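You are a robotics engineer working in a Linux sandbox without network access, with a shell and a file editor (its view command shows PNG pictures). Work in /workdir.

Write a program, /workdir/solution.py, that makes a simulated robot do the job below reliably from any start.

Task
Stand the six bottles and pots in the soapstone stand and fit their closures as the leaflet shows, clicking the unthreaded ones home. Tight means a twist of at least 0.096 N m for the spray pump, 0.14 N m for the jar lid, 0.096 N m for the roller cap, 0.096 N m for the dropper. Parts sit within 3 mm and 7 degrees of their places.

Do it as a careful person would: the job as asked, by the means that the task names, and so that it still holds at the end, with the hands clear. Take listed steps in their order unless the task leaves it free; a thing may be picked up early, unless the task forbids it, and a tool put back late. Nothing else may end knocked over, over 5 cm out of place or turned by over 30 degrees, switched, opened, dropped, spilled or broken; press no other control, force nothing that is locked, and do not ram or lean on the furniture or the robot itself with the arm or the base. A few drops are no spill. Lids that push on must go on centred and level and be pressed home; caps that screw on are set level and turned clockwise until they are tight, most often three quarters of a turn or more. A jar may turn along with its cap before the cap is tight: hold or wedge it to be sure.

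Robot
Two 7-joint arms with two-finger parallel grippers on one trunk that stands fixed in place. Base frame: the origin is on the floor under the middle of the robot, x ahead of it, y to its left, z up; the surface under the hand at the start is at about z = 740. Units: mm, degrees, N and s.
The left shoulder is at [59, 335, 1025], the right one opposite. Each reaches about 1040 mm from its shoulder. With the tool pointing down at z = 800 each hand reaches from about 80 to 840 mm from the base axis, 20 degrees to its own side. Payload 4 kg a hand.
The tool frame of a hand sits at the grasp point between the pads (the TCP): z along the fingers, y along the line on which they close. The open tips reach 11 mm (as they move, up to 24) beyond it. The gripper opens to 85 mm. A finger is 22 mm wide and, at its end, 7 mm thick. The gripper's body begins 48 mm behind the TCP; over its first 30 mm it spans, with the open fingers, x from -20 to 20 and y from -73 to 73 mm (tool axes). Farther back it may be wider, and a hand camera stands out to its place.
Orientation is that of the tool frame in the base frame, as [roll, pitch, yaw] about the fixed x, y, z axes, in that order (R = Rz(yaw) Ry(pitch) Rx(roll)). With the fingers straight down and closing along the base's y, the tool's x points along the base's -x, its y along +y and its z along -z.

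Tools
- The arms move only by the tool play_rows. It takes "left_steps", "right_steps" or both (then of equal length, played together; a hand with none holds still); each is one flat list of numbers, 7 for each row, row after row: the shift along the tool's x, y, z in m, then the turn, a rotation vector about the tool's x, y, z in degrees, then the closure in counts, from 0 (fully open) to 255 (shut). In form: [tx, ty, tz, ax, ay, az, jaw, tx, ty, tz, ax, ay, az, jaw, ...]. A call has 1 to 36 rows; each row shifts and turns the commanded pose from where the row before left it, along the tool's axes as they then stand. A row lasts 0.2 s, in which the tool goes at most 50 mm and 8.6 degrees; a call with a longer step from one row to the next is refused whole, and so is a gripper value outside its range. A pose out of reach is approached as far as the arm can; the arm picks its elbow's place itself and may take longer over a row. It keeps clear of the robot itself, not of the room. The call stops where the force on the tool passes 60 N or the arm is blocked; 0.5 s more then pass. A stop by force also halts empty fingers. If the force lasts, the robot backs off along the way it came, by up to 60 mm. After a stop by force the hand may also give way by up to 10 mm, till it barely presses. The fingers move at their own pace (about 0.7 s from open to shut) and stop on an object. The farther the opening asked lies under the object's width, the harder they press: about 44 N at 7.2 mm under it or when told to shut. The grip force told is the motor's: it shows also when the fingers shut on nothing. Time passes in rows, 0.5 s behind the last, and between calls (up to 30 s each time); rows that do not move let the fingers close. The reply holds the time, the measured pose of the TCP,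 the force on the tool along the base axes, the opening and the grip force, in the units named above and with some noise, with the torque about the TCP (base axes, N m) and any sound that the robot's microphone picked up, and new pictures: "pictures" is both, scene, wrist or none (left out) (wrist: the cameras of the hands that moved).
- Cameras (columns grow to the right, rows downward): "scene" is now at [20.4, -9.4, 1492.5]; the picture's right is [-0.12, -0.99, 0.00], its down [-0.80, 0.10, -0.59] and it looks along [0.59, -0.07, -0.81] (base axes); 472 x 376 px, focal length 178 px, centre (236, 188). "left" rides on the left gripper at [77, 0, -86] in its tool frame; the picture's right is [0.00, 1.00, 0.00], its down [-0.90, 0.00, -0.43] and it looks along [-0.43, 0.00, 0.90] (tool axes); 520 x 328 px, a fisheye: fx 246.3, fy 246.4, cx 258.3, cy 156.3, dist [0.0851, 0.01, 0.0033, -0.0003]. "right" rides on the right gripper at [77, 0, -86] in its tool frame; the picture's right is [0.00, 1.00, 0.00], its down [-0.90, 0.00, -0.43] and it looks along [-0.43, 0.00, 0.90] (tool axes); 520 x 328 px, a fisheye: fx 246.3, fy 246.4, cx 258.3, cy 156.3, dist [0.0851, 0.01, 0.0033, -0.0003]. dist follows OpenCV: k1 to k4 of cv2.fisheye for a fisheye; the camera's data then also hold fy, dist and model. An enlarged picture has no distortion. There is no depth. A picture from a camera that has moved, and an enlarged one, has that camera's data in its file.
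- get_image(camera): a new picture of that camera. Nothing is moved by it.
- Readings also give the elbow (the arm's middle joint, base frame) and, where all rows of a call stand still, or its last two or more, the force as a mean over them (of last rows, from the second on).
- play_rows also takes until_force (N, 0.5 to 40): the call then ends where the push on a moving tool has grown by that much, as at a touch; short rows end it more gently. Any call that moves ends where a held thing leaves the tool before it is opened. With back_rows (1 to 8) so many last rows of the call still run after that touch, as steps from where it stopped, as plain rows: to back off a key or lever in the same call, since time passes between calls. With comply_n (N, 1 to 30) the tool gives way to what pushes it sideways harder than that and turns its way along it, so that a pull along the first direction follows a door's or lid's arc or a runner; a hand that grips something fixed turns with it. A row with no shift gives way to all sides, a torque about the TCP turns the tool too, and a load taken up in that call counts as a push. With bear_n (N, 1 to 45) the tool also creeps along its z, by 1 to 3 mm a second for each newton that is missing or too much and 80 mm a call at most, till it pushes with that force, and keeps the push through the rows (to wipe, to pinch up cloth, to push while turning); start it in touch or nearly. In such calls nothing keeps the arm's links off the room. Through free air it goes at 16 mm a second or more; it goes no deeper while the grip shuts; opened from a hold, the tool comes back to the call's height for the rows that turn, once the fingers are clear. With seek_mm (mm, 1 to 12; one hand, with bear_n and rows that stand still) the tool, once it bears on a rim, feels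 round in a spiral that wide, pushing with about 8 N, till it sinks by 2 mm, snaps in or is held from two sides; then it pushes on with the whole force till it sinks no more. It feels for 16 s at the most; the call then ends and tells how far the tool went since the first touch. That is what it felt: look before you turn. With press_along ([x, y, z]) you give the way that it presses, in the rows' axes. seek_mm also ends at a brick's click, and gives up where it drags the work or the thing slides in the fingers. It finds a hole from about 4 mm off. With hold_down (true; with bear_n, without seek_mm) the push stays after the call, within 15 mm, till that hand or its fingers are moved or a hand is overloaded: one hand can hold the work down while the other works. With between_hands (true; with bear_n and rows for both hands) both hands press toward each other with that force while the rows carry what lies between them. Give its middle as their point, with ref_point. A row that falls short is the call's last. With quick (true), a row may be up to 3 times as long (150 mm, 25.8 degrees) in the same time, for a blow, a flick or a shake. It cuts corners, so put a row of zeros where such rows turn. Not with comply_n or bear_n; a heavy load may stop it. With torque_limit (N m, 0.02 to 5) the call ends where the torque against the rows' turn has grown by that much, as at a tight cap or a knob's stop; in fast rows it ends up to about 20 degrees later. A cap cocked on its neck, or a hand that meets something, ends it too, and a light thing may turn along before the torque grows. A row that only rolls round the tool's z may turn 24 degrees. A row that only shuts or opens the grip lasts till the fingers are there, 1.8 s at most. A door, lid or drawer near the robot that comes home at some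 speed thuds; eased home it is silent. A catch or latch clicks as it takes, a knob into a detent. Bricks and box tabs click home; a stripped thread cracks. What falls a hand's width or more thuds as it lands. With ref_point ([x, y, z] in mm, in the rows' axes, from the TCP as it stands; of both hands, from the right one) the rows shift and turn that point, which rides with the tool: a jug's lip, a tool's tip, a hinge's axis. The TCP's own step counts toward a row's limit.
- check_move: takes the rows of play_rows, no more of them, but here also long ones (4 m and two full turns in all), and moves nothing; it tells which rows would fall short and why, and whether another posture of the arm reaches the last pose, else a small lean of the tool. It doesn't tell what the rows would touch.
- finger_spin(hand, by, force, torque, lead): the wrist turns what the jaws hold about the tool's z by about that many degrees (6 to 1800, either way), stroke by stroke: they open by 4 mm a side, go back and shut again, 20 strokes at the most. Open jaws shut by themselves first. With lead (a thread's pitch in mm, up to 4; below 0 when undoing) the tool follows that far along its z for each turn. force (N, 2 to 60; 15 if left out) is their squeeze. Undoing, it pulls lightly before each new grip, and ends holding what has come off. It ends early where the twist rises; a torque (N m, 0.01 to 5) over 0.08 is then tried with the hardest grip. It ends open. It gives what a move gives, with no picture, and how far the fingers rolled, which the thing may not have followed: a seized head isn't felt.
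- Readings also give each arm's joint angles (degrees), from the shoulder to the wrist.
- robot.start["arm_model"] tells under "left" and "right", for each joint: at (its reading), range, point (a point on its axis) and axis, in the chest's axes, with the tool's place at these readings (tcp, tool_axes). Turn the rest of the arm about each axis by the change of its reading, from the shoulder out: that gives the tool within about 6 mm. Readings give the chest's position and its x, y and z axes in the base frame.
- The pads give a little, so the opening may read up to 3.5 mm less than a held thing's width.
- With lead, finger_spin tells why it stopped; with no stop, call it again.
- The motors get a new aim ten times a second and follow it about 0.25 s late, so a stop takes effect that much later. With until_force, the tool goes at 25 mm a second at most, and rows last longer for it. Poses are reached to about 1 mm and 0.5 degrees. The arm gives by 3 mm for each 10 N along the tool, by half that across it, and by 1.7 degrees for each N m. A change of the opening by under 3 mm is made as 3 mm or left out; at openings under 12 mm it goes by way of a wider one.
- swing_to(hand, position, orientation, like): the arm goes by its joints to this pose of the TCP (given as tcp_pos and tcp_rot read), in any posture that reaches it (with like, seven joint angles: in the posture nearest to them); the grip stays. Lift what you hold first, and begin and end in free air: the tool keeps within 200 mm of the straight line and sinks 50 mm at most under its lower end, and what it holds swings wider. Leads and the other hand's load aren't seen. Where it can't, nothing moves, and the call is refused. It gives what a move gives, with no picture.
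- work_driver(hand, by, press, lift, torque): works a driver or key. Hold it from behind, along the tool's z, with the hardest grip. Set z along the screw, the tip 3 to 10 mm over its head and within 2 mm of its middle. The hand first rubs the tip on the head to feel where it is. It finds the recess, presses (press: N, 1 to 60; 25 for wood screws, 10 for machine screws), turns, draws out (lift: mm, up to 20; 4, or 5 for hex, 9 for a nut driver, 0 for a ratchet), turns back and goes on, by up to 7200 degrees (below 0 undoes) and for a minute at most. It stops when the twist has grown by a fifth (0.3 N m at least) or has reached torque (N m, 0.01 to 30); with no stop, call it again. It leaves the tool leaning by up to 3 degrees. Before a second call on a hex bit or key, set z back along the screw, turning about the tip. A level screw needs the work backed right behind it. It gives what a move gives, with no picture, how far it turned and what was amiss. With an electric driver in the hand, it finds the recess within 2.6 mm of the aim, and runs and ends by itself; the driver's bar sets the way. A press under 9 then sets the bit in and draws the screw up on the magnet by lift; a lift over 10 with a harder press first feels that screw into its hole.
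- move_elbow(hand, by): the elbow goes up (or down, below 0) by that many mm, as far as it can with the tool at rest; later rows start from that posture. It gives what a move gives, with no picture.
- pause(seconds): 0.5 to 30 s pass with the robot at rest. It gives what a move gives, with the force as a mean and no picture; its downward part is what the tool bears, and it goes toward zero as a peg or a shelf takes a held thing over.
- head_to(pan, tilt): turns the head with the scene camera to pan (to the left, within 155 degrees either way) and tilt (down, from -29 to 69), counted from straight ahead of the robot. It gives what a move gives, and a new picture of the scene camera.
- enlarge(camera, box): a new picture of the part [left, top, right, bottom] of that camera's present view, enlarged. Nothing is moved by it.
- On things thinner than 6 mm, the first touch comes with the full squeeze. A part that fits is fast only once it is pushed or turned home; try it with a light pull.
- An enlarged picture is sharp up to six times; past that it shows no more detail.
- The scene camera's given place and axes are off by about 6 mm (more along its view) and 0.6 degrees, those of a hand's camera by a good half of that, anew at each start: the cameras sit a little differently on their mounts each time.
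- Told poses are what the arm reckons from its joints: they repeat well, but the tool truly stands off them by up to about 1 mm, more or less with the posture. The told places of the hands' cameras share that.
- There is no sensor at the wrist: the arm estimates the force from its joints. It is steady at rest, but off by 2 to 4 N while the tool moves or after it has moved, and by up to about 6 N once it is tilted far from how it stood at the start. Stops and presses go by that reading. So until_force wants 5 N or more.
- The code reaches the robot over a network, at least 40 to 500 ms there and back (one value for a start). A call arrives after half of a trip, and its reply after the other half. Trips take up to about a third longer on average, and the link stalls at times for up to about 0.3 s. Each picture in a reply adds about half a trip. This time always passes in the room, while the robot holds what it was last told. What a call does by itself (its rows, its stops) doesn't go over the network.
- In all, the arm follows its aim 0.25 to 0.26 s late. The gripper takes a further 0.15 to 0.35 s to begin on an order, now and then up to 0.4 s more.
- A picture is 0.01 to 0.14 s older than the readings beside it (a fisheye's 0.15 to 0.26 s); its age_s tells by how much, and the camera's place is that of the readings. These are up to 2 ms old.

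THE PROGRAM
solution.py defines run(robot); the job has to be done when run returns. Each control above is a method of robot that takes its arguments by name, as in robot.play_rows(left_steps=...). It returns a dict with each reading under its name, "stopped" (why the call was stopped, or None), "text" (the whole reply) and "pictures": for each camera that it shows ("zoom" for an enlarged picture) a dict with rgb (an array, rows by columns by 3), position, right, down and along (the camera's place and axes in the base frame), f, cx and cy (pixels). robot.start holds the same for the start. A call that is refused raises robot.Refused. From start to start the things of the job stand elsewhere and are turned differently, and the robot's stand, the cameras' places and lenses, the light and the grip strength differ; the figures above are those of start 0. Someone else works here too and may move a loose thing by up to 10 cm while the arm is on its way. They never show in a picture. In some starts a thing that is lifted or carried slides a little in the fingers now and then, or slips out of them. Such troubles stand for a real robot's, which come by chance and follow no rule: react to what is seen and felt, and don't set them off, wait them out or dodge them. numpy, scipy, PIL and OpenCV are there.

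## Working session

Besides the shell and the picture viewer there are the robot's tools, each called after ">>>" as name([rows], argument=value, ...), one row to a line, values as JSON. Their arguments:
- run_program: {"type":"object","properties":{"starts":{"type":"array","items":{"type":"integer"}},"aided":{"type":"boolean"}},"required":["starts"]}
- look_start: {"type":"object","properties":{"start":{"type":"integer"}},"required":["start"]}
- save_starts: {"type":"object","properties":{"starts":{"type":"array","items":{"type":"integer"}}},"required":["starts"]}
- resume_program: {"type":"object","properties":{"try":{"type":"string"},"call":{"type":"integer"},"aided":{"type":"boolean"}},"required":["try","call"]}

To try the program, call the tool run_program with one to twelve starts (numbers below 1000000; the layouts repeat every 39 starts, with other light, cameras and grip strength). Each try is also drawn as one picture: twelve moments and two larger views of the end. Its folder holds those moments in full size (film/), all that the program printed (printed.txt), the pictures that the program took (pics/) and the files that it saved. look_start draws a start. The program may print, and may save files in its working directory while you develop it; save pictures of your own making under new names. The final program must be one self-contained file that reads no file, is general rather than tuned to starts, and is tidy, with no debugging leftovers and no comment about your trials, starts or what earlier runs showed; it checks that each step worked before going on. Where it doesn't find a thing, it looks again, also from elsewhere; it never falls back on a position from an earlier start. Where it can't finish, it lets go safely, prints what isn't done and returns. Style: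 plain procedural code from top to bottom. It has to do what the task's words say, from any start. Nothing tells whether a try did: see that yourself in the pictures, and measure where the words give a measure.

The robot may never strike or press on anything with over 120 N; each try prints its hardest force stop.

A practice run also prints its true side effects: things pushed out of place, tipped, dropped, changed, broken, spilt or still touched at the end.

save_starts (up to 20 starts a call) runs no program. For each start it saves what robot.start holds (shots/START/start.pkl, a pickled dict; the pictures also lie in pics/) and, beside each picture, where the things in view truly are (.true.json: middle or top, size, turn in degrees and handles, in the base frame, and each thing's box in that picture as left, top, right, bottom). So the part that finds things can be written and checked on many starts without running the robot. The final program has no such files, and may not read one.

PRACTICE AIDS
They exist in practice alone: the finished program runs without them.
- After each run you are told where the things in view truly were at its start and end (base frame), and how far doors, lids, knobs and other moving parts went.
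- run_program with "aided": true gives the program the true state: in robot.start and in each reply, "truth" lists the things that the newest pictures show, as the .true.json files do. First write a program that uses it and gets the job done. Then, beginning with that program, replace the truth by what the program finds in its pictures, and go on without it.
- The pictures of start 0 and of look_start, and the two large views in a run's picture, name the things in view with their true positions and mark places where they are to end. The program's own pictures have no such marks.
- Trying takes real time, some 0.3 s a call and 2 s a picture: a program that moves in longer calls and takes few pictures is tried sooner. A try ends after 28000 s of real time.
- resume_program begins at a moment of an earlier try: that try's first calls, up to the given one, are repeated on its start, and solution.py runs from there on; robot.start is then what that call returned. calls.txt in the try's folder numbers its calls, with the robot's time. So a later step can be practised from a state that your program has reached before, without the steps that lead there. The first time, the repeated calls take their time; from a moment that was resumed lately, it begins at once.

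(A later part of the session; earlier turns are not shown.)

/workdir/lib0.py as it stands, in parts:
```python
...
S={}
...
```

>>> run_program(starts=[0], aided=true)

```text
start 0: the program ran to its end; ended at 16 s after 12 calls; force stops 0; side effects: none; picture: runs/005_start0/film.png
truly, at the start (base frame, mm): soapstone stand middle [531.0, -63.0, 751.0], turned -3.0 degrees; rose water bottle middle [810.0, 201.0, 758.0], turned 101.0 degrees; roller bottle middle [411.0, 208.0, 753.0], turned 146.0 degrees; almond oil bottle middle [736.0, -512.0, 784.0], turned -90.0 degrees; cream jar middle [586.0, 332.0, 766.0], turned -44.0 degrees; kohl pot middle [653.0, -353.0, 770.0], turned -108.0 degrees; powder shaker middle [497.0, -544.0, 781.0], turned 42.0 degrees; inner disc middle [630.0, 140.0, 757.0], turned 76.0 degrees; spray pump middle [658.0, 337.0, 752.0], turned -75.0 degrees; spray nozzle middle [557.0, 127.0, 757.0], turned -4.0 degrees; spray cap middle [567.0, 75.0, 763.0], turned 165.0 degrees; jar lid middle [711.0, -145.0, 752.0], turned 129.0 degrees; roller ball insert middle [474.0, 271.0, 758.0], turned -108.0 degrees; roller cap middle [472.0, 102.0, 762.0], turned 174.0 degrees; dropper middle [607.0, -616.0, 753.0], turned 106.0 degrees; sifter middle [446.0, -478.0, 747.0], turned -147.0 degrees
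truly, at the end (base frame, mm): soapstone stand middle [531.0, -63.0, 751.0], turned -3.0 degrees; rose water bottle middle [810.0, 201.0, 758.0], turned 101.0 degrees; roller bottle middle [411.0, 208.0, 753.0], turned 146.0 degrees; almond oil bottle middle [736.0, -512.0, 784.0], turned -90.0 degrees; cream jar middle [586.0, 332.0, 766.0], turned -44.0 degrees; kohl pot middle [653.0, -353.0, 770.0], turned -108.0 degrees; powder shaker middle [497.0, -544.0, 781.0], turned 42.0 degrees; inner disc middle [630.0, 140.0, 757.0], turned 76.0 degrees; spray pump middle [658.0, 337.0, 752.0], turned -75.0 degrees; spray nozzle middle [557.0, 127.0, 757.0], turned -4.0 degrees; spray cap middle [567.0, 75.0, 763.0], turned 165.0 degrees; jar lid middle [711.0, -145.0, 752.0], turned 129.0 degrees; roller ball insert middle [474.0, 271.0, 758.0], turned -108.0 degrees; roller cap middle [472.0, 102.0, 762.0], turned 174.0 degrees; dropper middle [607.0, -616.0, 753.0], turned 106.0 degrees; sifter middle [446.0, -478.0, 747.0], turned -147.0 degrees
8.0]}, {'name': 'sifter', 'centre': [446.0, -478.0, 747.0], 'size': [34.0, 34.0, 14.0], 'yaw': -147.0, 'tilt': 0, 'foot_top_z': [740.0, 754.0]}]
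2.00109601020813 [11.6, 47.6, -27.7, 60.1, 8.2, 85.9, 126.1]
2.7616748809814453 [{'name': 'soapstone stand', 'centre': [531.0, -63.0, 751.0], 'size': [250.0, 140.0, 23.0], 'yaw': -3.0, 'tilt': 0, 'foot_top_z': [740.0, 763.0]}, {'name': 'rose water bottle', 'centre': [810.0, 201.0, 758.0], 'size': [36.0, 36.0, 86.0], 'yaw': 101.0, 'tilt': 90, 'foot_top_z': [740.0, 776.0]}, {'name': 'roller bottle', 'centre': [411.0, 208.0, 753.0], 'size': [26.0, 26.0, 72.0], 'yaw': 146.0, 'tilt': 90, 'foot_top_z': [740.0, 766.0]}, {'name': 'almond oil bottle', 'centre': [736.0, -512.0, 784.0], 'size': [32.0, 32.0, 68.0], 'yaw': -90.0, 'tilt': 0, 'foot_top_z': [750.0, 818.0]}, {'name': 'cream jar', 'centre': [586.0, 332.0, 766.0], 'size': [48.0, 48.0, 34.0], 'yaw': -44.0, 'tilt': 21, 'foot_top_z': [738.0, 794.0]}, {'name': 'kohl pot', 'centre': [653.0, -353.0, 770.0], 'size': [30.0, 30.0, 40.0], 'yaw': -108.0, 'tilt': 0, 'foot_top_z': [750.0, 790.0]}, {'name': 'powder shaker', 'centre': [497.0, -544.0, 781.0], 'size': [42.0, 42.0, 62.0], 'yaw': 42.0, 'tilt': 0, 'foot_top_z': [750.0, 812.0]}, {'name': 'inner disc', 'centre': [630.0, 140.0, 757.0], 'size': [41.0, 41.0, 14.0], 'yaw': 76.0, 'tilt': 0, 'foot_top_z': [750.0, 764.0]}, {'name': 'spray pump', 'centre': [658.0, 337.0, 752.0], 'size': [26.0, 26.0, 94.0], 'yaw': -75.0, 'tilt': 89, 'foot_top_z': [739.0, 766.0]}, {'name': 'spray nozzle', 'centre': [557.0, 127.0, 757.0], 'size': [15.0, 15.0, 14.0], 'yaw': -4.0, 'tilt': 0, 'foot_top_z': [750.0, 764.0]}, {'name': 'spray cap', 'centre': [567.0, 75.0, 763.0], 'size': [26.0, 26.0, 26.0], 'yaw': 165.0, 'tilt': 0, 'foot_top_z': [750.0, 776.0]}, {'name': 'jar lid', 'centre': [711.0, -145.0, 752.0], 'size': [50.0, 50.0, 24.0], 'yaw': 129.0, 'tilt': 0, 'foot_top_z': [740.0, 764.0]}, {'name': 'roller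 ball insert', 'centre': [474.0, 271.0, 758.0], 'size': [17.0, 17.0, 21.0], 'yaw': -108.0, 'tilt': 99, 'foot_top_z': [747.0, 769.0]}, {'name': 'roller cap', 'centre': [472.0, 102.0, 762.0], 'size': [24.0, 24.0, 30.0], 'yaw': 174.0, 'tilt': 90, 'foot_top_z': [750.0, 774.0]}, {'name': 'dropper', 'centre': [607.0, -616.0, 753.0], 'size': [25.0, 25.0, 90.0], 'yaw': 106.0, 'tilt': 90, 'foot_top_z': [737.0, 768.0]}, {'name': 'sifter', 'centre': [446.0, -478.0, 747.0], 'size': [34.0, 34.0, 14.0], 'yaw': -147.0, 'tilt': 0, 'foot_top_z': [740.0, 754.0]}]
```

```bash
cd /workdir; ls runs runs/005*/pics
```

```text
runs:
002_start1
004_start0
005_start0

runs/005_start0/pics:
000_left.json
000_left.png
000_right.json
000_right.png
000_scene.json
000_scene.png
003_zoom.json
003_zoom.png
006_zoom.json
006_zoom.png
009_zoom.json
009_zoom.png
012_zoom.json
012_zoom.png
014_zoom.json
014_zoom.png
```

```bash
cd /workdir; cat > mos.py <<'EOF'
import sys,glob
from PIL import Image,ImageDraw
def mos(files,cols,out='/tmp/a.png',size=None,label=True):
    ims=[Image.open(f).convert('RGB') for f in files]
    if size: ims=[i.resize((size,int(size*i.height/i.width)),Image.LANCZOS) for i in ims]
    w=max(i.width for i in ims);h=max(i.height for i in ims)
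    rows=(len(ims)+cols-1)//cols
    M=Image.new('RGB',(w*cols,h*rows))
    for k,i in enumerate(ims):
        if label: ImageDraw.Draw(i).text((2,2),files[k].split('/')[-1],fill=(255,255,0))
        M.paste(i,(w*(k%cols),h*(k//cols)))
    M.save(out)
if __name__=='__main__':
    mos(sys.argv[3:],int(sys.argv[1]),size=int(sys.argv[2]) or None)
EOF
python3 mos.py 3 0 runs/005_start0/pics/*zoom.png
```

```text
(no output)
```

View /tmp/a.png

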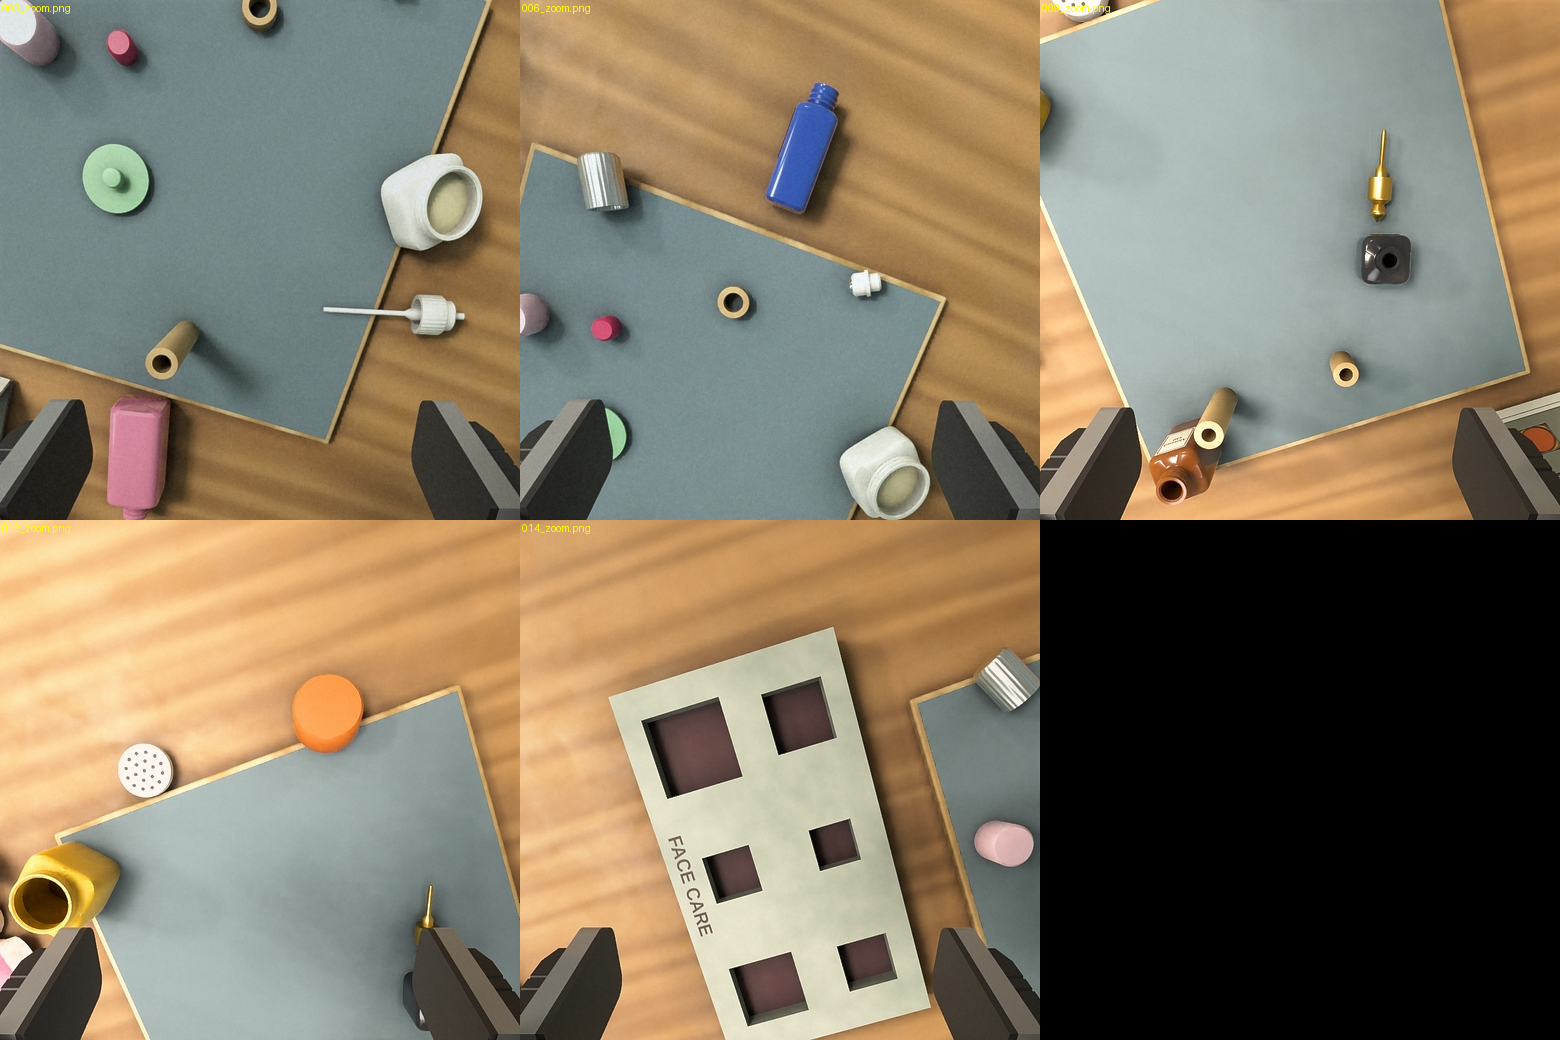

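```bash
cd /workdir; cat > dev.py <<'EOF'
import numpy as np, json, cv2, glob, pickle
from PIL import Image
def load(f):
    f=f[:-4] if f.endswith('.png') else f
    p=json.load(open(f+'.json'))
    for k in('position','right','down','along'): p[k]=np.array(p[k],float)
    p['rgb']=np.array(Image.open(f+'.png').convert('RGB'))
    return p
def truth(s):
    T={}
    for f in glob.glob(f'shots/{s%39}/pics/*.true.json'):
        for t in json.load(open(f))['things']: T[t['name']]=t
    return T
def ray(p,u,v):
    x,y=(u-p['cx'])/p['f'],(v-p['cy'])/p['f']
    if 'dist' in p:
        x,y=cv2.fisheye.undistortPoints(np.array([[[x,y]]]),np.eye(3),np.array(p['dist']))[0,0]
    return x*p['right']+y*p['down']+p['along']
def onz(p,u,v,z):
    d=ray(p,u,v); return p['position']+d*(z-p['position'][2])/d[2]
EOF
python3 -c "
from dev import *
p=load('runs/004_start0/pics/004_scene')
Image.fromarray(p['rgb']).resize((472*3,376*3),Image.LANCZOS).save('/tmp/a.png')
im=Image.new('RGB',(1500,1500))
for i,s in enumerate([0,1,9,20,24,28,32,33,36]):
    p=load(f'shots/{s}/pics/000_scene')
    X,Y=np.meshgrid(np.linspace(1300,0,500),np.linspace(700,-900,500),indexing='ij')
    X,Y=np.meshgrid(1250-np.arange(500)*3.,700-np.arange(500)*3.,indexing='ij')
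    P=np.stack([X,Y,X*0+740],-1)-p['position']
    u=p['cx']+p['f']*(P@p['right'])/(P@p['along']);v=p['cy']+p['f']*(P@p['down'])/(P@p['along'])
    o=cv2.remap(p['rgb'],u.astype('f'),v.astype('f'),cv2.INTER_CUBIC)
    for x in range(0,1250,200): o[int((1250-x)/3),::4]=(255,0,0)
    for y in range(-600,700,200): o[::4,int((700-y)/3)]=(255,0,0)
    im.paste(Image.fromarray(o),(500*(i%3),500*(i//3)))
im.save('/tmp/b.png')
"
```

```text
(no output)
```

View /tmp/b.png

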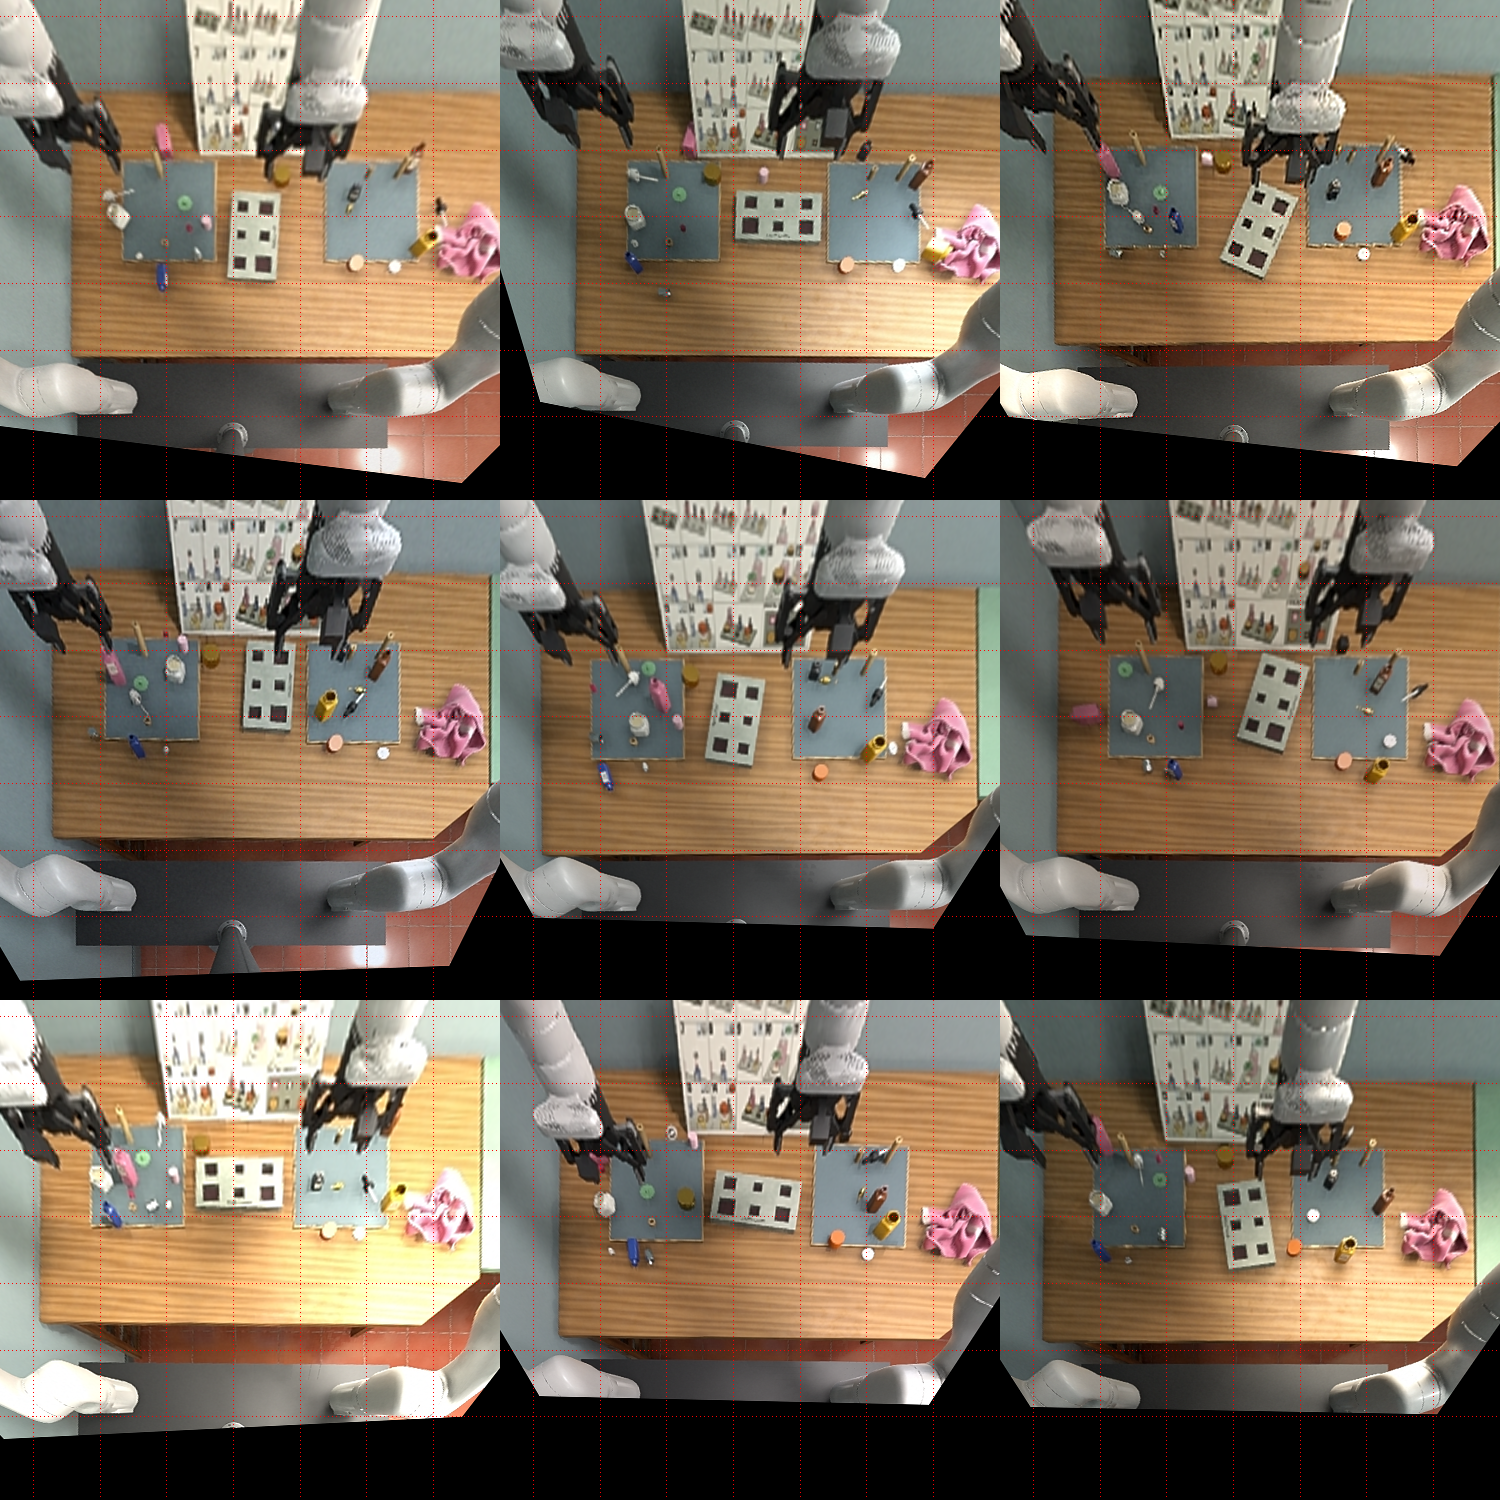

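```bash
mkdir -p /workdir/src; cd /workdir; cat > src/a_kin.py <<'EOF'
import cv2
import numpy as np
from scipy import ndimage, optimize
from scipy.spatial.transform import Rotation

HANDS = ("left", "right")
UP = np.array([0.0, 0.0, 1.0])
NOW = {}
ARMS = {}


def unit(v):
    v = np.asarray(v, float)
    return v / np.maximum(np.linalg.norm(v, axis=-1, keepdims=True), 1e-12)


def turn(vector):
    """Rotation matrix of a rotation vector in degrees."""
    return Rotation.from_rotvec(np.asarray(vector, float), degrees=True).as_matrix()


def frame(rotation, position):
    pose = np.eye(4)
    pose[:3, :3] = rotation
    pose[:3, 3] = position
    return pose


def shifted(pose, shift):
    return frame(pose[:3, :3], pose[:3, 3] + shift)


def placed(pose, points):
    return np.asarray(points, float) @ pose[:3, :3].T + pose[:3, 3]


def inverse(pose):
    return frame(pose[:3, :3].T, -pose[:3, :3].T @ pose[:3, 3])


def angle_between(a, b):
    return float(np.degrees(np.arccos(np.clip(unit(a) @ unit(b), -1, 1))))


def turn_between(a, b):
    return Rotation.from_matrix(a[:3, :3].T @ b[:3, :3]).as_rotvec(degrees=True)


def hand_down(yaw, lean=0.0):
    """Fingers down, camera toward the heading yaw; a positive lean raises the camera's side."""
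    return turn([0, 0, yaw]) @ turn([0, -lean, 0]) @ np.diag([1.0, -1.0, -1.0])


def learn_arms(start):
    chest = np.array(start["chest position"], float)
    axes = np.array(start["chest axes"], float)
    for hand in HANDS:
        model = start["arm_model"][hand]
        ARMS[hand] = {"at": np.array(model["at"], float), "range": np.array(model["range"], float),
                      "point": np.array(model["point"]) @ axes + chest,
                      "axis": unit(np.array(model["axis"]) @ axes),
                      "tcp": np.array(model["tcp"]) @ axes + chest,
                      "tool": (np.array(model["tool_axes"]) @ axes).T}


def forward(hand, joints):
    """Joint points, joint axes, TCP and tool axes for a batch of joint readings."""
    arm = ARMS[hand]
    count = len(joints)
    rotation = np.tile(np.eye(3), (count, 1, 1))
    shift = np.zeros((count, 3))
    points, axes = np.zeros((count, 7, 3)), np.zeros((count, 7, 3))
    change = np.radians(joints - arm["at"])
    for i in range(7):
        x, y, z = arm["axis"][i]
        cross = np.array([[0, -z, y], [z, 0, -x], [-y, x, 0]])
        points[:, i] = rotation @ arm["point"][i] + shift
        axes[:, i] = rotation @ arm["axis"][i]
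        angle = change[:, i, None, None]
        rotation = rotation @ (np.eye(3) + np.sin(angle) * cross + (1 - np.cos(angle)) * (cross @ cross))
        shift = points[:, i] - rotation @ arm["point"][i]
    return points, axes, rotation @ arm["tcp"] + shift, rotation @ arm["tool"]


def solve_joints(hand, poses, joints, rounds=12, free=np.ones(7)):
    """Least-change joint angles for a batch of tool poses, and what each misses by."""
    joints = np.array(joints, float)
    for _ in range(rounds):
        points, axes, tcp, tool = forward(hand, joints)
        twist = Rotation.from_matrix(poses[:, :3, :3] @ tool.transpose(0, 2, 1)).as_rotvec()
        error = np.concatenate([(poses[:, :3, 3] - tcp) / 300, twist], axis=1)
        miss = 300 * np.linalg.norm(error, axis=1)
        if miss.max() < 0.2:
            break
        jacobian = np.concatenate([np.cross(axes, tcp[:, None] - points) / 300, axes], axis=2) * free[:, None]
        gram = jacobian.transpose(0, 2, 1) @ jacobian + 1e-3 * np.eye(6)
        step = (jacobian @ np.linalg.solve(gram, error[..., None]))[..., 0]
        joints += np.degrees(step / np.maximum(1, np.abs(step).max(axis=1, keepdims=True) / 0.6))
        joints[:, 3] = np.maximum(joints[:, 3], 3)
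    return joints, miss


def postures(hand, poses, swivel=0.0):
    """Elbow-up joint angles for a batch of tool poses, and the degrees left to the nearest joint limit."""
    arm = ARMS[hand]
    poses = np.asarray(poses)
    wrist = poses[:, :3, 3] - poses[:, :3, 2] * np.linalg.norm(arm["tcp"] - arm["point"][5])
    out = wrist - arm["point"][1]
    joints = np.tile([0.0, 40, swivel, 70, 0, 60, 0], (len(poses), 1))
    joints[:, 0] = np.degrees(np.arctan2(out[:, 1], out[:, 0])) * np.sign(arm["axis"][0, 2]) + swivel * 0.7
    tool = forward(hand, joints)[3]
    rest = tool.transpose(0, 2, 1) @ poses[:, :3, :3]
    roll = np.degrees(np.arctan2(rest[:, 1, 0] - rest[:, 0, 1], rest[:, 0, 0] + rest[:, 1, 1]))
    joints[:, 6] = roll * np.sign(arm["axis"][6] @ arm["tool"][:, 2])
    joints, miss = solve_joints(hand, poses, joints, 16, np.array([1.0, 1, 0, 1, 1, 1, 1]))
    joints = (joints + 180) % 360 - 180
    return joints, np.where(miss < 1, joint_room(hand, joints), -1)


def joint_room(hand, joints):
    limits = ARMS[hand]["range"].copy()
    limits[5, 0] = 8
    limits[3, 0] = 8
    return np.minimum(joints - limits[:, 0], limits[:, 1] - joints).min(axis=1)
EOF
cat > t1.py <<'EOF'
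exec(open('src/a_kin.py').read())
import pickle,time
s=pickle.load(open('shots/0/start.pkl','rb'))
learn_arms(s)
np.set_printoptions(precision=1,suppress=True)
print(forward('right',np.array([[24.3, 33.1, -26.7, 109.1, 96.1, 45.1, 59.0]]))[2])
print(forward('left',np.array([[-80.3, 14.8, -82.4, 95.9, 15.1, 82.0, 176.0]]))[2])
for h in HANDS:
    P=[frame(hand_down(y,l),[x,0,780]) for y in (0,90,180,-90) for l in (0,45,-45) for x in (500,)]
    t=time.time();q,room=postures(h,P);print(time.time()-t)
    print(np.c_[q,room])
EOF
python3 t1.py
```

```text
[[598.5 -49.1 949.6]]
[[ 379.2  406.  1083.4]]
0.009558916091918945
[[  36.8   48.9    0.    83.3   -0.    47.7  -36.7   39.7]
 [  56.1   48.7    0.   116.3  108.7   38.3 -159.7   15.3]
 [  26.5   93.2    0.     3.   -24.   129.1  -35.2   -1. ]
 [  36.8   49.     0.    83.3   -0.    47.7 -126.7   39.7]
 [  51.2   77.7    0.    33.8   27.3  104.7 -142.9   12.3]
 [  14.1   51.4    0.   105.3  -79.9   44.2  -33.5   36.2]
 [  36.7   49.     0.    83.3   -0.    47.7  143.3   31.7]
 [  26.5   93.4    0.     3.   -24.1  129.3  144.7   -1. ]
 [  56.1   48.7    0.   116.3  108.6   38.3   20.3   28.7]
 [  36.7   48.9    0.    83.3   -0.    47.7   53.3   39.7]
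 [  14.    51.4    0.   105.3  -79.9   44.2  146.5   28.5]
 [  51.2   77.7    0.    33.9   27.3  104.6   37.1   12.4]]
0.008709907531738281
[[  36.7   48.9    0.    83.4    0.    47.7  -36.7   39.7]
 [  56.1   48.7    0.   116.3  108.7   38.3 -159.7   15.3]
 [  26.5   93.2    0.     3.   -24.   129.   -35.1   -1. ]
 [  36.7   48.9    0.    83.4    0.    47.7   53.3   39.7]
 [  14.    51.4    0.   105.3  -79.9   44.2  146.5   28.5]
 [  51.2   77.6    0.    33.9   27.3  104.6   37.    12.4]
 [  36.7   48.9    0.    83.3    0.    47.7  143.3   31.7]
 [  26.5   93.2    0.     3.   -24.   129.   144.9   -1. ]
 [  56.1   48.7    0.   116.3  108.7   38.3   20.3   28.7]
 [  36.7   48.9    0.    83.3    0.    47.7 -126.7   39.7]
 [  51.2   77.7    0.    33.9   27.3  104.6 -143.    12.4]
 [  14.    51.4    0.   105.3  -79.8   44.2  -33.5   36.2]]
```

```bash
cd /workdir; cat > xlib.py <<'EOF'

import time, pickle
CAM = np.array([77., 0, -86])
JAW = {"left": 0, "right": 0}
def note(r):
    NOW.update({k: v for k, v in r.items() if k != "pictures"})
    return r
def tool_pose(h):
    return frame(Rotation.from_euler("xyz", NOW[h + "_tcp_rot"], degrees=True).as_matrix(), NOW[h + "_tcp_pos"])
def rows_along(poses, jaw, step=45, ang=8):
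    rows = []
    for a, b in zip(poses[:-1], poses[1:]):
        tw = turn_between(a, b); sh = b[:3, 3] - a[:3, 3]
        n = int(max(1, np.ceil(np.linalg.norm(sh) / step), np.ceil(np.linalg.norm(tw) / ang)))
        for i in range(n):
            rows.append([*((a[:3, :3] @ turn(tw * i / n)).T @ sh / n / 1000), *(tw / n), jaw])
    return rows
def play(robot, h, rows, **kw):
    for i in range(0, len(rows), 36):
        r = note(robot.play_rows(**{h + "_steps": [float(x) for row in rows[i:i + 36] for x in row]}, **kw))
        if r["stopped"]: print("stopped", r["stopped"]); break
    return r
def line(robot, h, goal, step=45, ang=8, **kw):
    return play(robot, h, rows_along([tool_pose(h), goal], JAW[h], step, ang), **kw)
def jaws(robot, h, c, n=1):
    JAW[h] = c
    return play(robot, h, [[0, 0, 0, 0, 0, 0, c]] * n)
def jmove(robot, h, goal):
    q0 = np.array(NOW[h + "_joint angles"])
    q1, room = postures(h, [goal])
    if room[0] < 1: print("unreachable", goal[:3, 3], q1); return None
    n = int(np.abs(q1[0] - q0).max() / 6) + 2
    qs = np.linspace(q0, q1[0], n)
    _, _, tcp, R = forward(h, qs)
    poses = [frame(r, p) for r, p in zip(R, tcp)]
    poses[0] = tool_pose(h); poses[-1] = goal
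    return play(robot, h, rows_along(poses, JAW[h]))
def view_pose(target, dist, yaw, lean, off=0):
    R = hand_down(yaw, lean)
    along = R @ turn([0, off, 0]) @ np.array([-0.4297, 0, 0.903])
    return frame(R, np.array(target, float) - dist * along - R @ CAM)
LOG = []
def shot(robot, h, half, c=(258, 156), tag=""):
    r = note(robot.enlarge(camera=h, box=[c[0] - half, c[1] - half, c[0] + half, c[1] + half]))
    p = dict(r["pictures"]["zoom"]); p["tag"] = tag; p["hand"] = h
    p["now"] = {k: v for k, v in NOW.items() if k not in ("text", "arm_model")}
    p["tool"] = tool_pose(h)
    LOG.append(p)
    return p
def save_log():
    pickle.dump(LOG, open("log.pkl", "wb"))
EOF
cat > x1.py <<'EOF'
def run(robot):
    note(robot.start); learn_arms(robot.start)
    np.set_printoptions(precision=2, suppress=True)
    T = {t['name']: t for t in robot.start['truth']}
    c = np.array(T['soapstone stand']['centre']) + [0, 0, 12]
    t0 = time.time()
    for h in ('right', 'left'):
        for yaw, lean, d in [(0,25,330),(0,0,330),(0,50,330),(60,10,330),(60,45,330),(120,20,330),(-60,10,330),(-60,45,330),(-120,20,330),(170,0,330),(20,25,250)]:
            g = view_pose(c, d, yaw, lean)
            r = jmove(robot, h, g)
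            if r is None: continue
            e = tool_pose(h)
            print(h, yaw, lean, 'err', e[:3, 3] - g[:3, 3], turn_between(g, e), NOW[h + '_joint angles'], postures(h, [g])[0][0].round(), NOW['time_s'], round(time.time() - t0))
            shot(robot, h, 110, tag='stand')
            e = tool_pose(h)
            print('     later', e[:3, 3] - g[:3, 3], turn_between(g, e))
        if h == 'right':
            jmove(robot, h, frame(hand_down(0), [450, -400, 1000]))
    g = frame(hand_down(90), [450, 60, 950])
    jmove(robot, 'left', g)
    for yaw in (90, 0, -90):
        jmove(robot, 'left', frame(hand_down(yaw), [450, 60, 950]))
        jmove(robot, 'right', view_pose([450, 60, 1020], 400, 90, 100))
        for c in ((0, 130, 255) if yaw == 0 else (0,)):
            jaws(robot, 'left', c); jaws(robot, 'left', c)
            print(c, NOW['left_gripper_width'])
            shot(robot, 'right', 70, tag='grip')
            shot(robot, 'left', 150, tag='self')
        jaws(robot, 'left', 0)
    print(NOW['time_s'], round(time.time() - t0))
    save_log()
EOF
cat src/a_kin.py xlib.py x1.py > solution.py
```

```text
(no output)
```

>>> run_program(starts=[0], aided=true)

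```text
start 0: the program ran to its end; ended at 136 s after 74 calls; force stops 0; side effects: none; picture: runs/006_start0/film.png
truly, at the start (base frame, mm): soapstone stand middle [531.0, -63.0, 751.0], turned -3.0 degrees; rose water bottle middle [810.0, 201.0, 758.0], turned 101.0 degrees; roller bottle middle [411.0, 208.0, 753.0], turned 146.0 degrees; almond oil bottle middle [736.0, -512.0, 784.0], turned -90.0 degrees; cream jar middle [586.0, 332.0, 766.0], turned -44.0 degrees; kohl pot middle [653.0, -353.0, 770.0], turned -108.0 degrees; powder shaker middle [497.0, -544.0, 781.0], turned 42.0 degrees; inner disc middle [630.0, 140.0, 757.0], turned 76.0 degrees; spray pump middle [658.0, 337.0, 752.0], turned -75.0 degrees; spray nozzle middle [557.0, 127.0, 757.0], turned -4.0 degrees; spray cap middle [567.0, 75.0, 763.0], turned 165.0 degrees; jar lid middle [711.0, -145.0, 752.0], turned 129.0 degrees; roller ball insert middle [474.0, 271.0, 758.0], turned -108.0 degrees; roller cap middle [472.0, 102.0, 762.0], turned 174.0 degrees; dropper middle [607.0, -616.0, 753.0], turned 106.0 degrees; sifter middle [446.0, -478.0, 747.0], turned -147.0 degrees
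truly, at the end (base frame, mm): soapstone stand middle [531.0, -63.0, 751.0], turned -3.0 degrees; rose water bottle middle [810.0, 201.0, 758.0], turned 101.0 degrees; roller bottle middle [411.0, 208.0, 753.0], turned 146.0 degrees; almond oil bottle middle [736.0, -512.0, 784.0], turned -90.0 degrees; cream jar middle [586.0, 332.0, 766.0], turned -44.0 degrees; kohl pot middle [653.0, -353.0, 770.0], turned -108.0 degrees; powder shaker middle [497.0, -544.0, 781.0], turned 42.0 degrees; inner disc middle [630.0, 140.0, 757.0], turned 76.0 degrees; spray pump middle [658.0, 337.0, 752.0], turned -75.0 degrees; spray nozzle middle [557.0, 127.0, 757.0], turned -4.0 degrees; spray cap middle [567.0, 75.0, 763.0], turned 165.0 degrees; jar lid middle [711.0, -145.0, 752.0], turned 129.0 degrees; roller ball insert middle [474.0, 271.0, 758.0], turned -108.0 degrees; roller cap middle [472.0, 102.0, 762.0], turned 174.0 degrees; dropper middle [607.0, -616.0, 753.0], turned 106.0 degrees; sifter middle [446.0, -478.0, 747.0], turned -147.0 degrees
19] [46.0, 54.2, 37.6, 40.2, -16.9, 107.8, -140.8] [  35.   52.    0.   40.    9.  106. -154.] 39.6 39
     later [ 0.89 -0.36  0.53] [0.13 0.3  0.19]
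right 170 0 err [-0.58  0.15  0.41] [-0.1  0.  -0.3] [13.6, 32.4, -34.4, 81.7, 18.5, 71.5, 120.7] [ 34.  28.   0.  82.   0.  69. 136.] 50.4 49
     later [-0.58  0.15  0.41] [-0.1  0.  -0.3]
right 20 25 err [ 0.09 -0.53 -1.51] [-0.13 -0.3   0.27] [41.5, 23.5, 10.9, 113.4, 2.7, 19.4, -15.0] [ 33.  23.   0. 113.  17.  20. -28.] 56.1 54
     later [ 0.09 -0.53 -1.51] [-0.13 -0.3   0.27]
left 0 25 err [-0.04  0.5   0.19] [ 0.2 -0.1  0. ] [60.9, 30.5, 14.8, 83.4, 14.5, 51.3, -56.6] [ 52.  30.   0.  83.  25.  53. -64.] 67.6 64
     later [-0.04  0.5   0.19] [ 0.2 -0.1  0. ]
left 0 0 err [-0.3  -0.7  -0.09] [-0.4  0.1 -0.1] [37.1, 56.1, 4.4, 29.2, -3.9, 94.4, -35.0] [ 36.  57.   0.  28.  -0.  95. -36.] 70.4 67
     later [-0.3  -0.7  -0.09] [-0.4  0.1 -0.1]
left 0 50 err [-0.26  0.6  -0.1 ] [0.24 0.2  0.38] [104.0, 35.1, 43.8, 111.8, 49.0, 31.1, -110.3] [  74.   30.    0.  111.   72.   51. -128.] 74.3 71
     later [-0.26  0.6  -0.1 ] [0.24 0.2  0.38]
left 60 10 err [ 0.2  -0.49 -0.52] [-0.02 -0.1   0.1 ] [50.9, 47.2, 23.2, 48.9, -6.9, 87.1, -94.0] [  42.   47.    0.   48.   10.   87. -103.] 77.5 74
     later [ 0.2  -0.49 -0.52] [-0.02 -0.1   0.1 ]
unreachable [ 478.96 -153.13  958.72] [[ 64.68  60.83   0.   149.49 159.32  83.94  55.03]]
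unreachable [536.81 -73.06 984.37] [[  39.57   83.86    0.    140.51    4.57 -129.85 -163.27]]
left -60 10 err [ 0.3   0.89 -0.32] [-0.05 -0.2   0.3 ] [34.8, 42.0, -8.9, 57.7, 2.8, 71.3, 18.7] [39. 41.  0. 58. -4. 71. 22.] 82.2 79
     later [ 0.3   0.89 -0.32] [-0.05 -0.2   0.3 ]
left -60 45 err [-0.76 -0.73 -0.12] [-0.06  0.1  -0.14] [-20.9, 29.8, -55.8, 121.9, -34.5, 2.4, 71.4] [ 20.  19.   0. 123. -88.  27. 119.] 86.4 83
     later [-0.76 -0.73 -0.12] [-0.06  0.1  -0.14]
left -120 20 err [ 0.49  0.64 -0.07] [-0.03  0.1  -0.47] [16.5, 47.6, -30.2, 54.1, 1.9, 79.7, 81.8] [ 29.  44.   0.  55. -20.  82.  94.] 89.9 87
     later [ 0.49  0.64 -0.07] [-0.03  0.1  -0.47]
left 170 0 err [ 0.12 -1.15  0.71] [ 0.1 -0.1  0.3] [24.6, 42.3, -38.8, 66.0, 25.4, 79.6, 130.1] [ 43.  37.   0.  67.   0.  76. 147.] 92.9 90
     later [ 0.12 -1.15  0.71] [ 0.1 -0.1  0.3]
left 20 25 err [ 0.69  0.07 -0.41] [0.  0.2 0. ] [68.1, 42.7, 24.4, 79.4, 9.4, 52.4, -76.1] [ 55.  41.   0.  79.  29.  57. -90.] 101.7 98
     later [ 0.69  0.07 -0.41] [0.  0.2 0. ]
0 85.3
0 85.3
130 42.1
255 0.0
0 85.3
136.2 134
```

```bash
cd /workdir; d=$(ls -d runs/* | tail -1); ls $d; cat $d/printed.txt | cut -c1-220
```

```text
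calls.txt
film
film.png
log.pkl
pics
printed.txt
solution.py
right 0 25 err [-0.34 -0.3  -0.41] [ 0.1 -0.  -0. ] [48.0, 19.0, 9.9, 101.8, 18.7, 41.3, -51.4] [ 41.  19.   0. 101.  24.  43. -56.] 7.2 6
     later [-0.34 -0.3  -0.41] [ 0.1 -0.  -0. ]
right 0 0 err [ 0.3   0.3  -0.29] [-0.3 -0.   0.1] [27.3, 43.3, 1.9, 55.2, -1.0, 81.7, -25.8] [ 26.  43.   0.  56.   0.  81. -26.] 9.6 9
     later [ 0.3   0.3  -0.29] [-0.3 -0.   0.1]
right 0 50 err [-0.36 -0.9   0.7 ] [0.24 0.1  0.38] [99.0, 21.8, 41.1, 133.2, 83.3, 29.2, -138.8] [  67.   19.    0.  132.   86.   45. -141.] 14.3 14
     later [-0.36 -0.9   0.7 ] [0.24 0.1  0.38]
right 60 10 err [-0.    1.21 -0.42] [ 0.13 -0.4  -0.2 ] [22.1, 32.3, -10.3, 75.5, 0.7, 64.2, 29.5] [28. 31.  0. 76. -6. 64. 34.] 20.9 20
     later [-0.    1.21 -0.42] [ 0.13 -0.4  -0.2 ]
right 60 45 err [-0.46 -1.07 -0.12] [-0.26  0.   -0.14] [-40.5, 24.3, -49.0, 125.5, -59.0, 22.1, 111.0] [ -3.  17.   0. 126. -75.  40. 124.] 24.8 24
     later [-0.46 -1.07 -0.12] [-0.26  0.   -0.14]
right 120 20 err [ 0.39  0.36 -0.17] [ 0.13  0.2  -0.09] [2.9, 40.2, -28.3, 68.0, -2.4, 77.1, 95.2] [ 17.  37.   0.  69. -20.  79. 107.] 27.7 27
     later [ 0.39  0.36 -0.17] [ 0.13  0.2  -0.09]
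right -60 10 err [-0.1  -0.31 -0.52] [0.08 0.   0.1 ] [46.9, 35.7, 27.0, 71.8, -5.6, 74.6, -83.3] [ 32.  35.   0.  71.  10.  75. -95.] 34.9 34
     later [-0.1  -0.31 -0.52] [0.08 0.   0.1 ]
right -60 45 err [ 11.94 -33.23  -1.32] [-3.73 -8.36 -2.94] [68.8, 50.3, 33.6, 61.8, 9.3, 86.6, -103.1] [  60.   52.    0.   58.   38.   96. -125.] 37.0 36
     later [ 11.94 -33.23  -1.32] [-3.73 -8.36 -2.94]
right -120 20 err [ 0.89 -0.36  0.53] [0.13 0.3  0.19] [46.0, 54.2, 37.6, 40.2, -16.9, 107.8, -140.8] [  35.   52.    0.   40.    9.  106. -154.] 39.6 39
     later [ 0.89 -0.36  0.53] [0.13 0.3  0.19]
right 170 0 err [-0.58  0.15  0.41] [-0.1  0.  -0.3] [13.6, 32.4, -34.4, 81.7, 18.5, 71.5, 120.7] [ 34.  28.   0.  82.   0.  69. 136.] 50.4 49
     later [-0.58  0.15  0.41] [-0.1  0.  -0.3]
right 20 25 err [ 0.09 -0.53 -1.51] [-0.13 -0.3   0.27] [41.5, 23.5, 10.9, 113.4, 2.7, 19.4, -15.0] [ 33.  23.   0. 113.  17.  20. -28.] 56.1 54
     later [ 0.09 -0.53 -1.51] [-0.13 -0.3   0.27]
left 0 25 err [-0.04  0.5   0.19] [ 0.2 -0.1  0. ] [60.9, 30.5, 14.8, 83.4, 14.5, 51.3, -56.6] [ 52.  30.   0.  83.  25.  53. -64.] 67.6 64
     later [-0.04  0.5   0.19] [ 0.2 -0.1  0. ]
left 0 0 err [-0.3  -0.7  -0.09] [-0.4  0.1 -0.1] [37.1, 56.1, 4.4, 29.2, -3.9, 94.4, -35.0] [ 36.  57.   0.  28.  -0.  95. -36.] 70.4 67
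     later [-0.3  -0.7  -0.09] [-0.4  0.1 -0.1]
left 0 50 err [-0.26  0.6  -0.1 ] [0.24 0.2  0.38] [104.0, 35.1, 43.8, 111.8, 49.0, 31.1, -110.3] [  74.   30.    0.  111.   72.   51. -128.] 74.3 71
     later [-0.26  0.6  -0.1 ] [0.24 0.2  0.38]
left 60 10 err [ 0.2  -0.49 -0.52] [-0.02 -0.1   0.1 ] [50.9, 47.2, 23.2, 48.9, -6.9, 87.1, -94.0] [  42.   47.    0.   48.   10.   87. -103.] 77.5 74
     later [ 0.2  -0.49 -0.52] [-0.02 -0.1   0.1 ]
unreachable [ 478.96 -153.13  958.72] [[ 64.68  60.83   0.   149.49 159.32  83.94  55.03]]
unreachable [536.81 -73.06 984.37] [[  39.57   83.86    0.    140.51    4.57 -129.85 -163.27]]
left -60 10 err [ 0.3   0.89 -0.32] [-0.05 -0.2   0.3 ] [34.8, 42.0, -8.9, 57.7, 2.8, 71.3, 18.7] [39. 41.  0. 58. -4. 71. 22.] 82.2 79
     later [ 0.3   0.89 -0.32] [-0.05 -0.2   0.3 ]
left -60 45 err [-0.76 -0.73 -0.12] [-0.06  0.1  -0.14] [-20.9, 29.8, -55.8, 121.9, -34.5, 2.4, 71.4] [ 20.  19.   0. 123. -88.  27. 119.] 86.4 83
     later [-0.76 -0.73 -0.12] [-0.06  0.1  -0.14]
left -120 20 err [ 0.49  0.64 -0.07] [-0.03  0.1  -0.47] [16.5, 47.6, -30.2, 54.1, 1.9, 79.7, 81.8] [ 29.  44.   0.  55. -20.  82.  94.] 89.9 87
     later [ 0.49  0.64 -0.07] [-0.03  0.1  -0.47]
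left 170 0 err [ 0.12 -1.15  0.71] [ 0.1 -0.1  0.3] [24.6, 42.3, -38.8, 66.0, 25.4, 79.6, 130.1] [ 43.  37.   0.  67.   0.  76. 147.] 92.9 90
     later [ 0.12 -1.15  0.71] [ 0.1 -0.1  0.3]
left 20 25 err [ 0.69  0.07 -0.41] [0.  0.2 0. ] [68.1, 42.7, 24.4, 79.4, 9.4, 52.4, -76.1] [ 55.  41.   0.  79.  29.  57. -90.] 101.7 98
     later [ 0.69  0.07 -0.41] [0.  0.2 0. ]
0 85.3
0 85.3
130 42.1
255 0.0
0 85.3
136.2 134
```

```bash
cd /workdir; python3 -c "
import pickle,numpy as np
from PIL import Image
L=pickle.load(open('runs/006_start0/log.pkl','rb'))
G=[p for p in L if p['tag']=='grip']; S=[p for p in L if p['tag']=='self']
im=Image.new('RGB',(520*4,520*2))
for i,p in enumerate(G+S[1:4]): im.paste(Image.fromarray(p['rgb']),(520*(i%4),520*(i//4)))
im.save('/tmp/a.png')
print([p['f'] for p in G+S])
"
```

```text
[878.1, 878.1, 878.1, 878.1, 878.1, 348.9, 348.9, 348.9, 348.9, 348.9]
```

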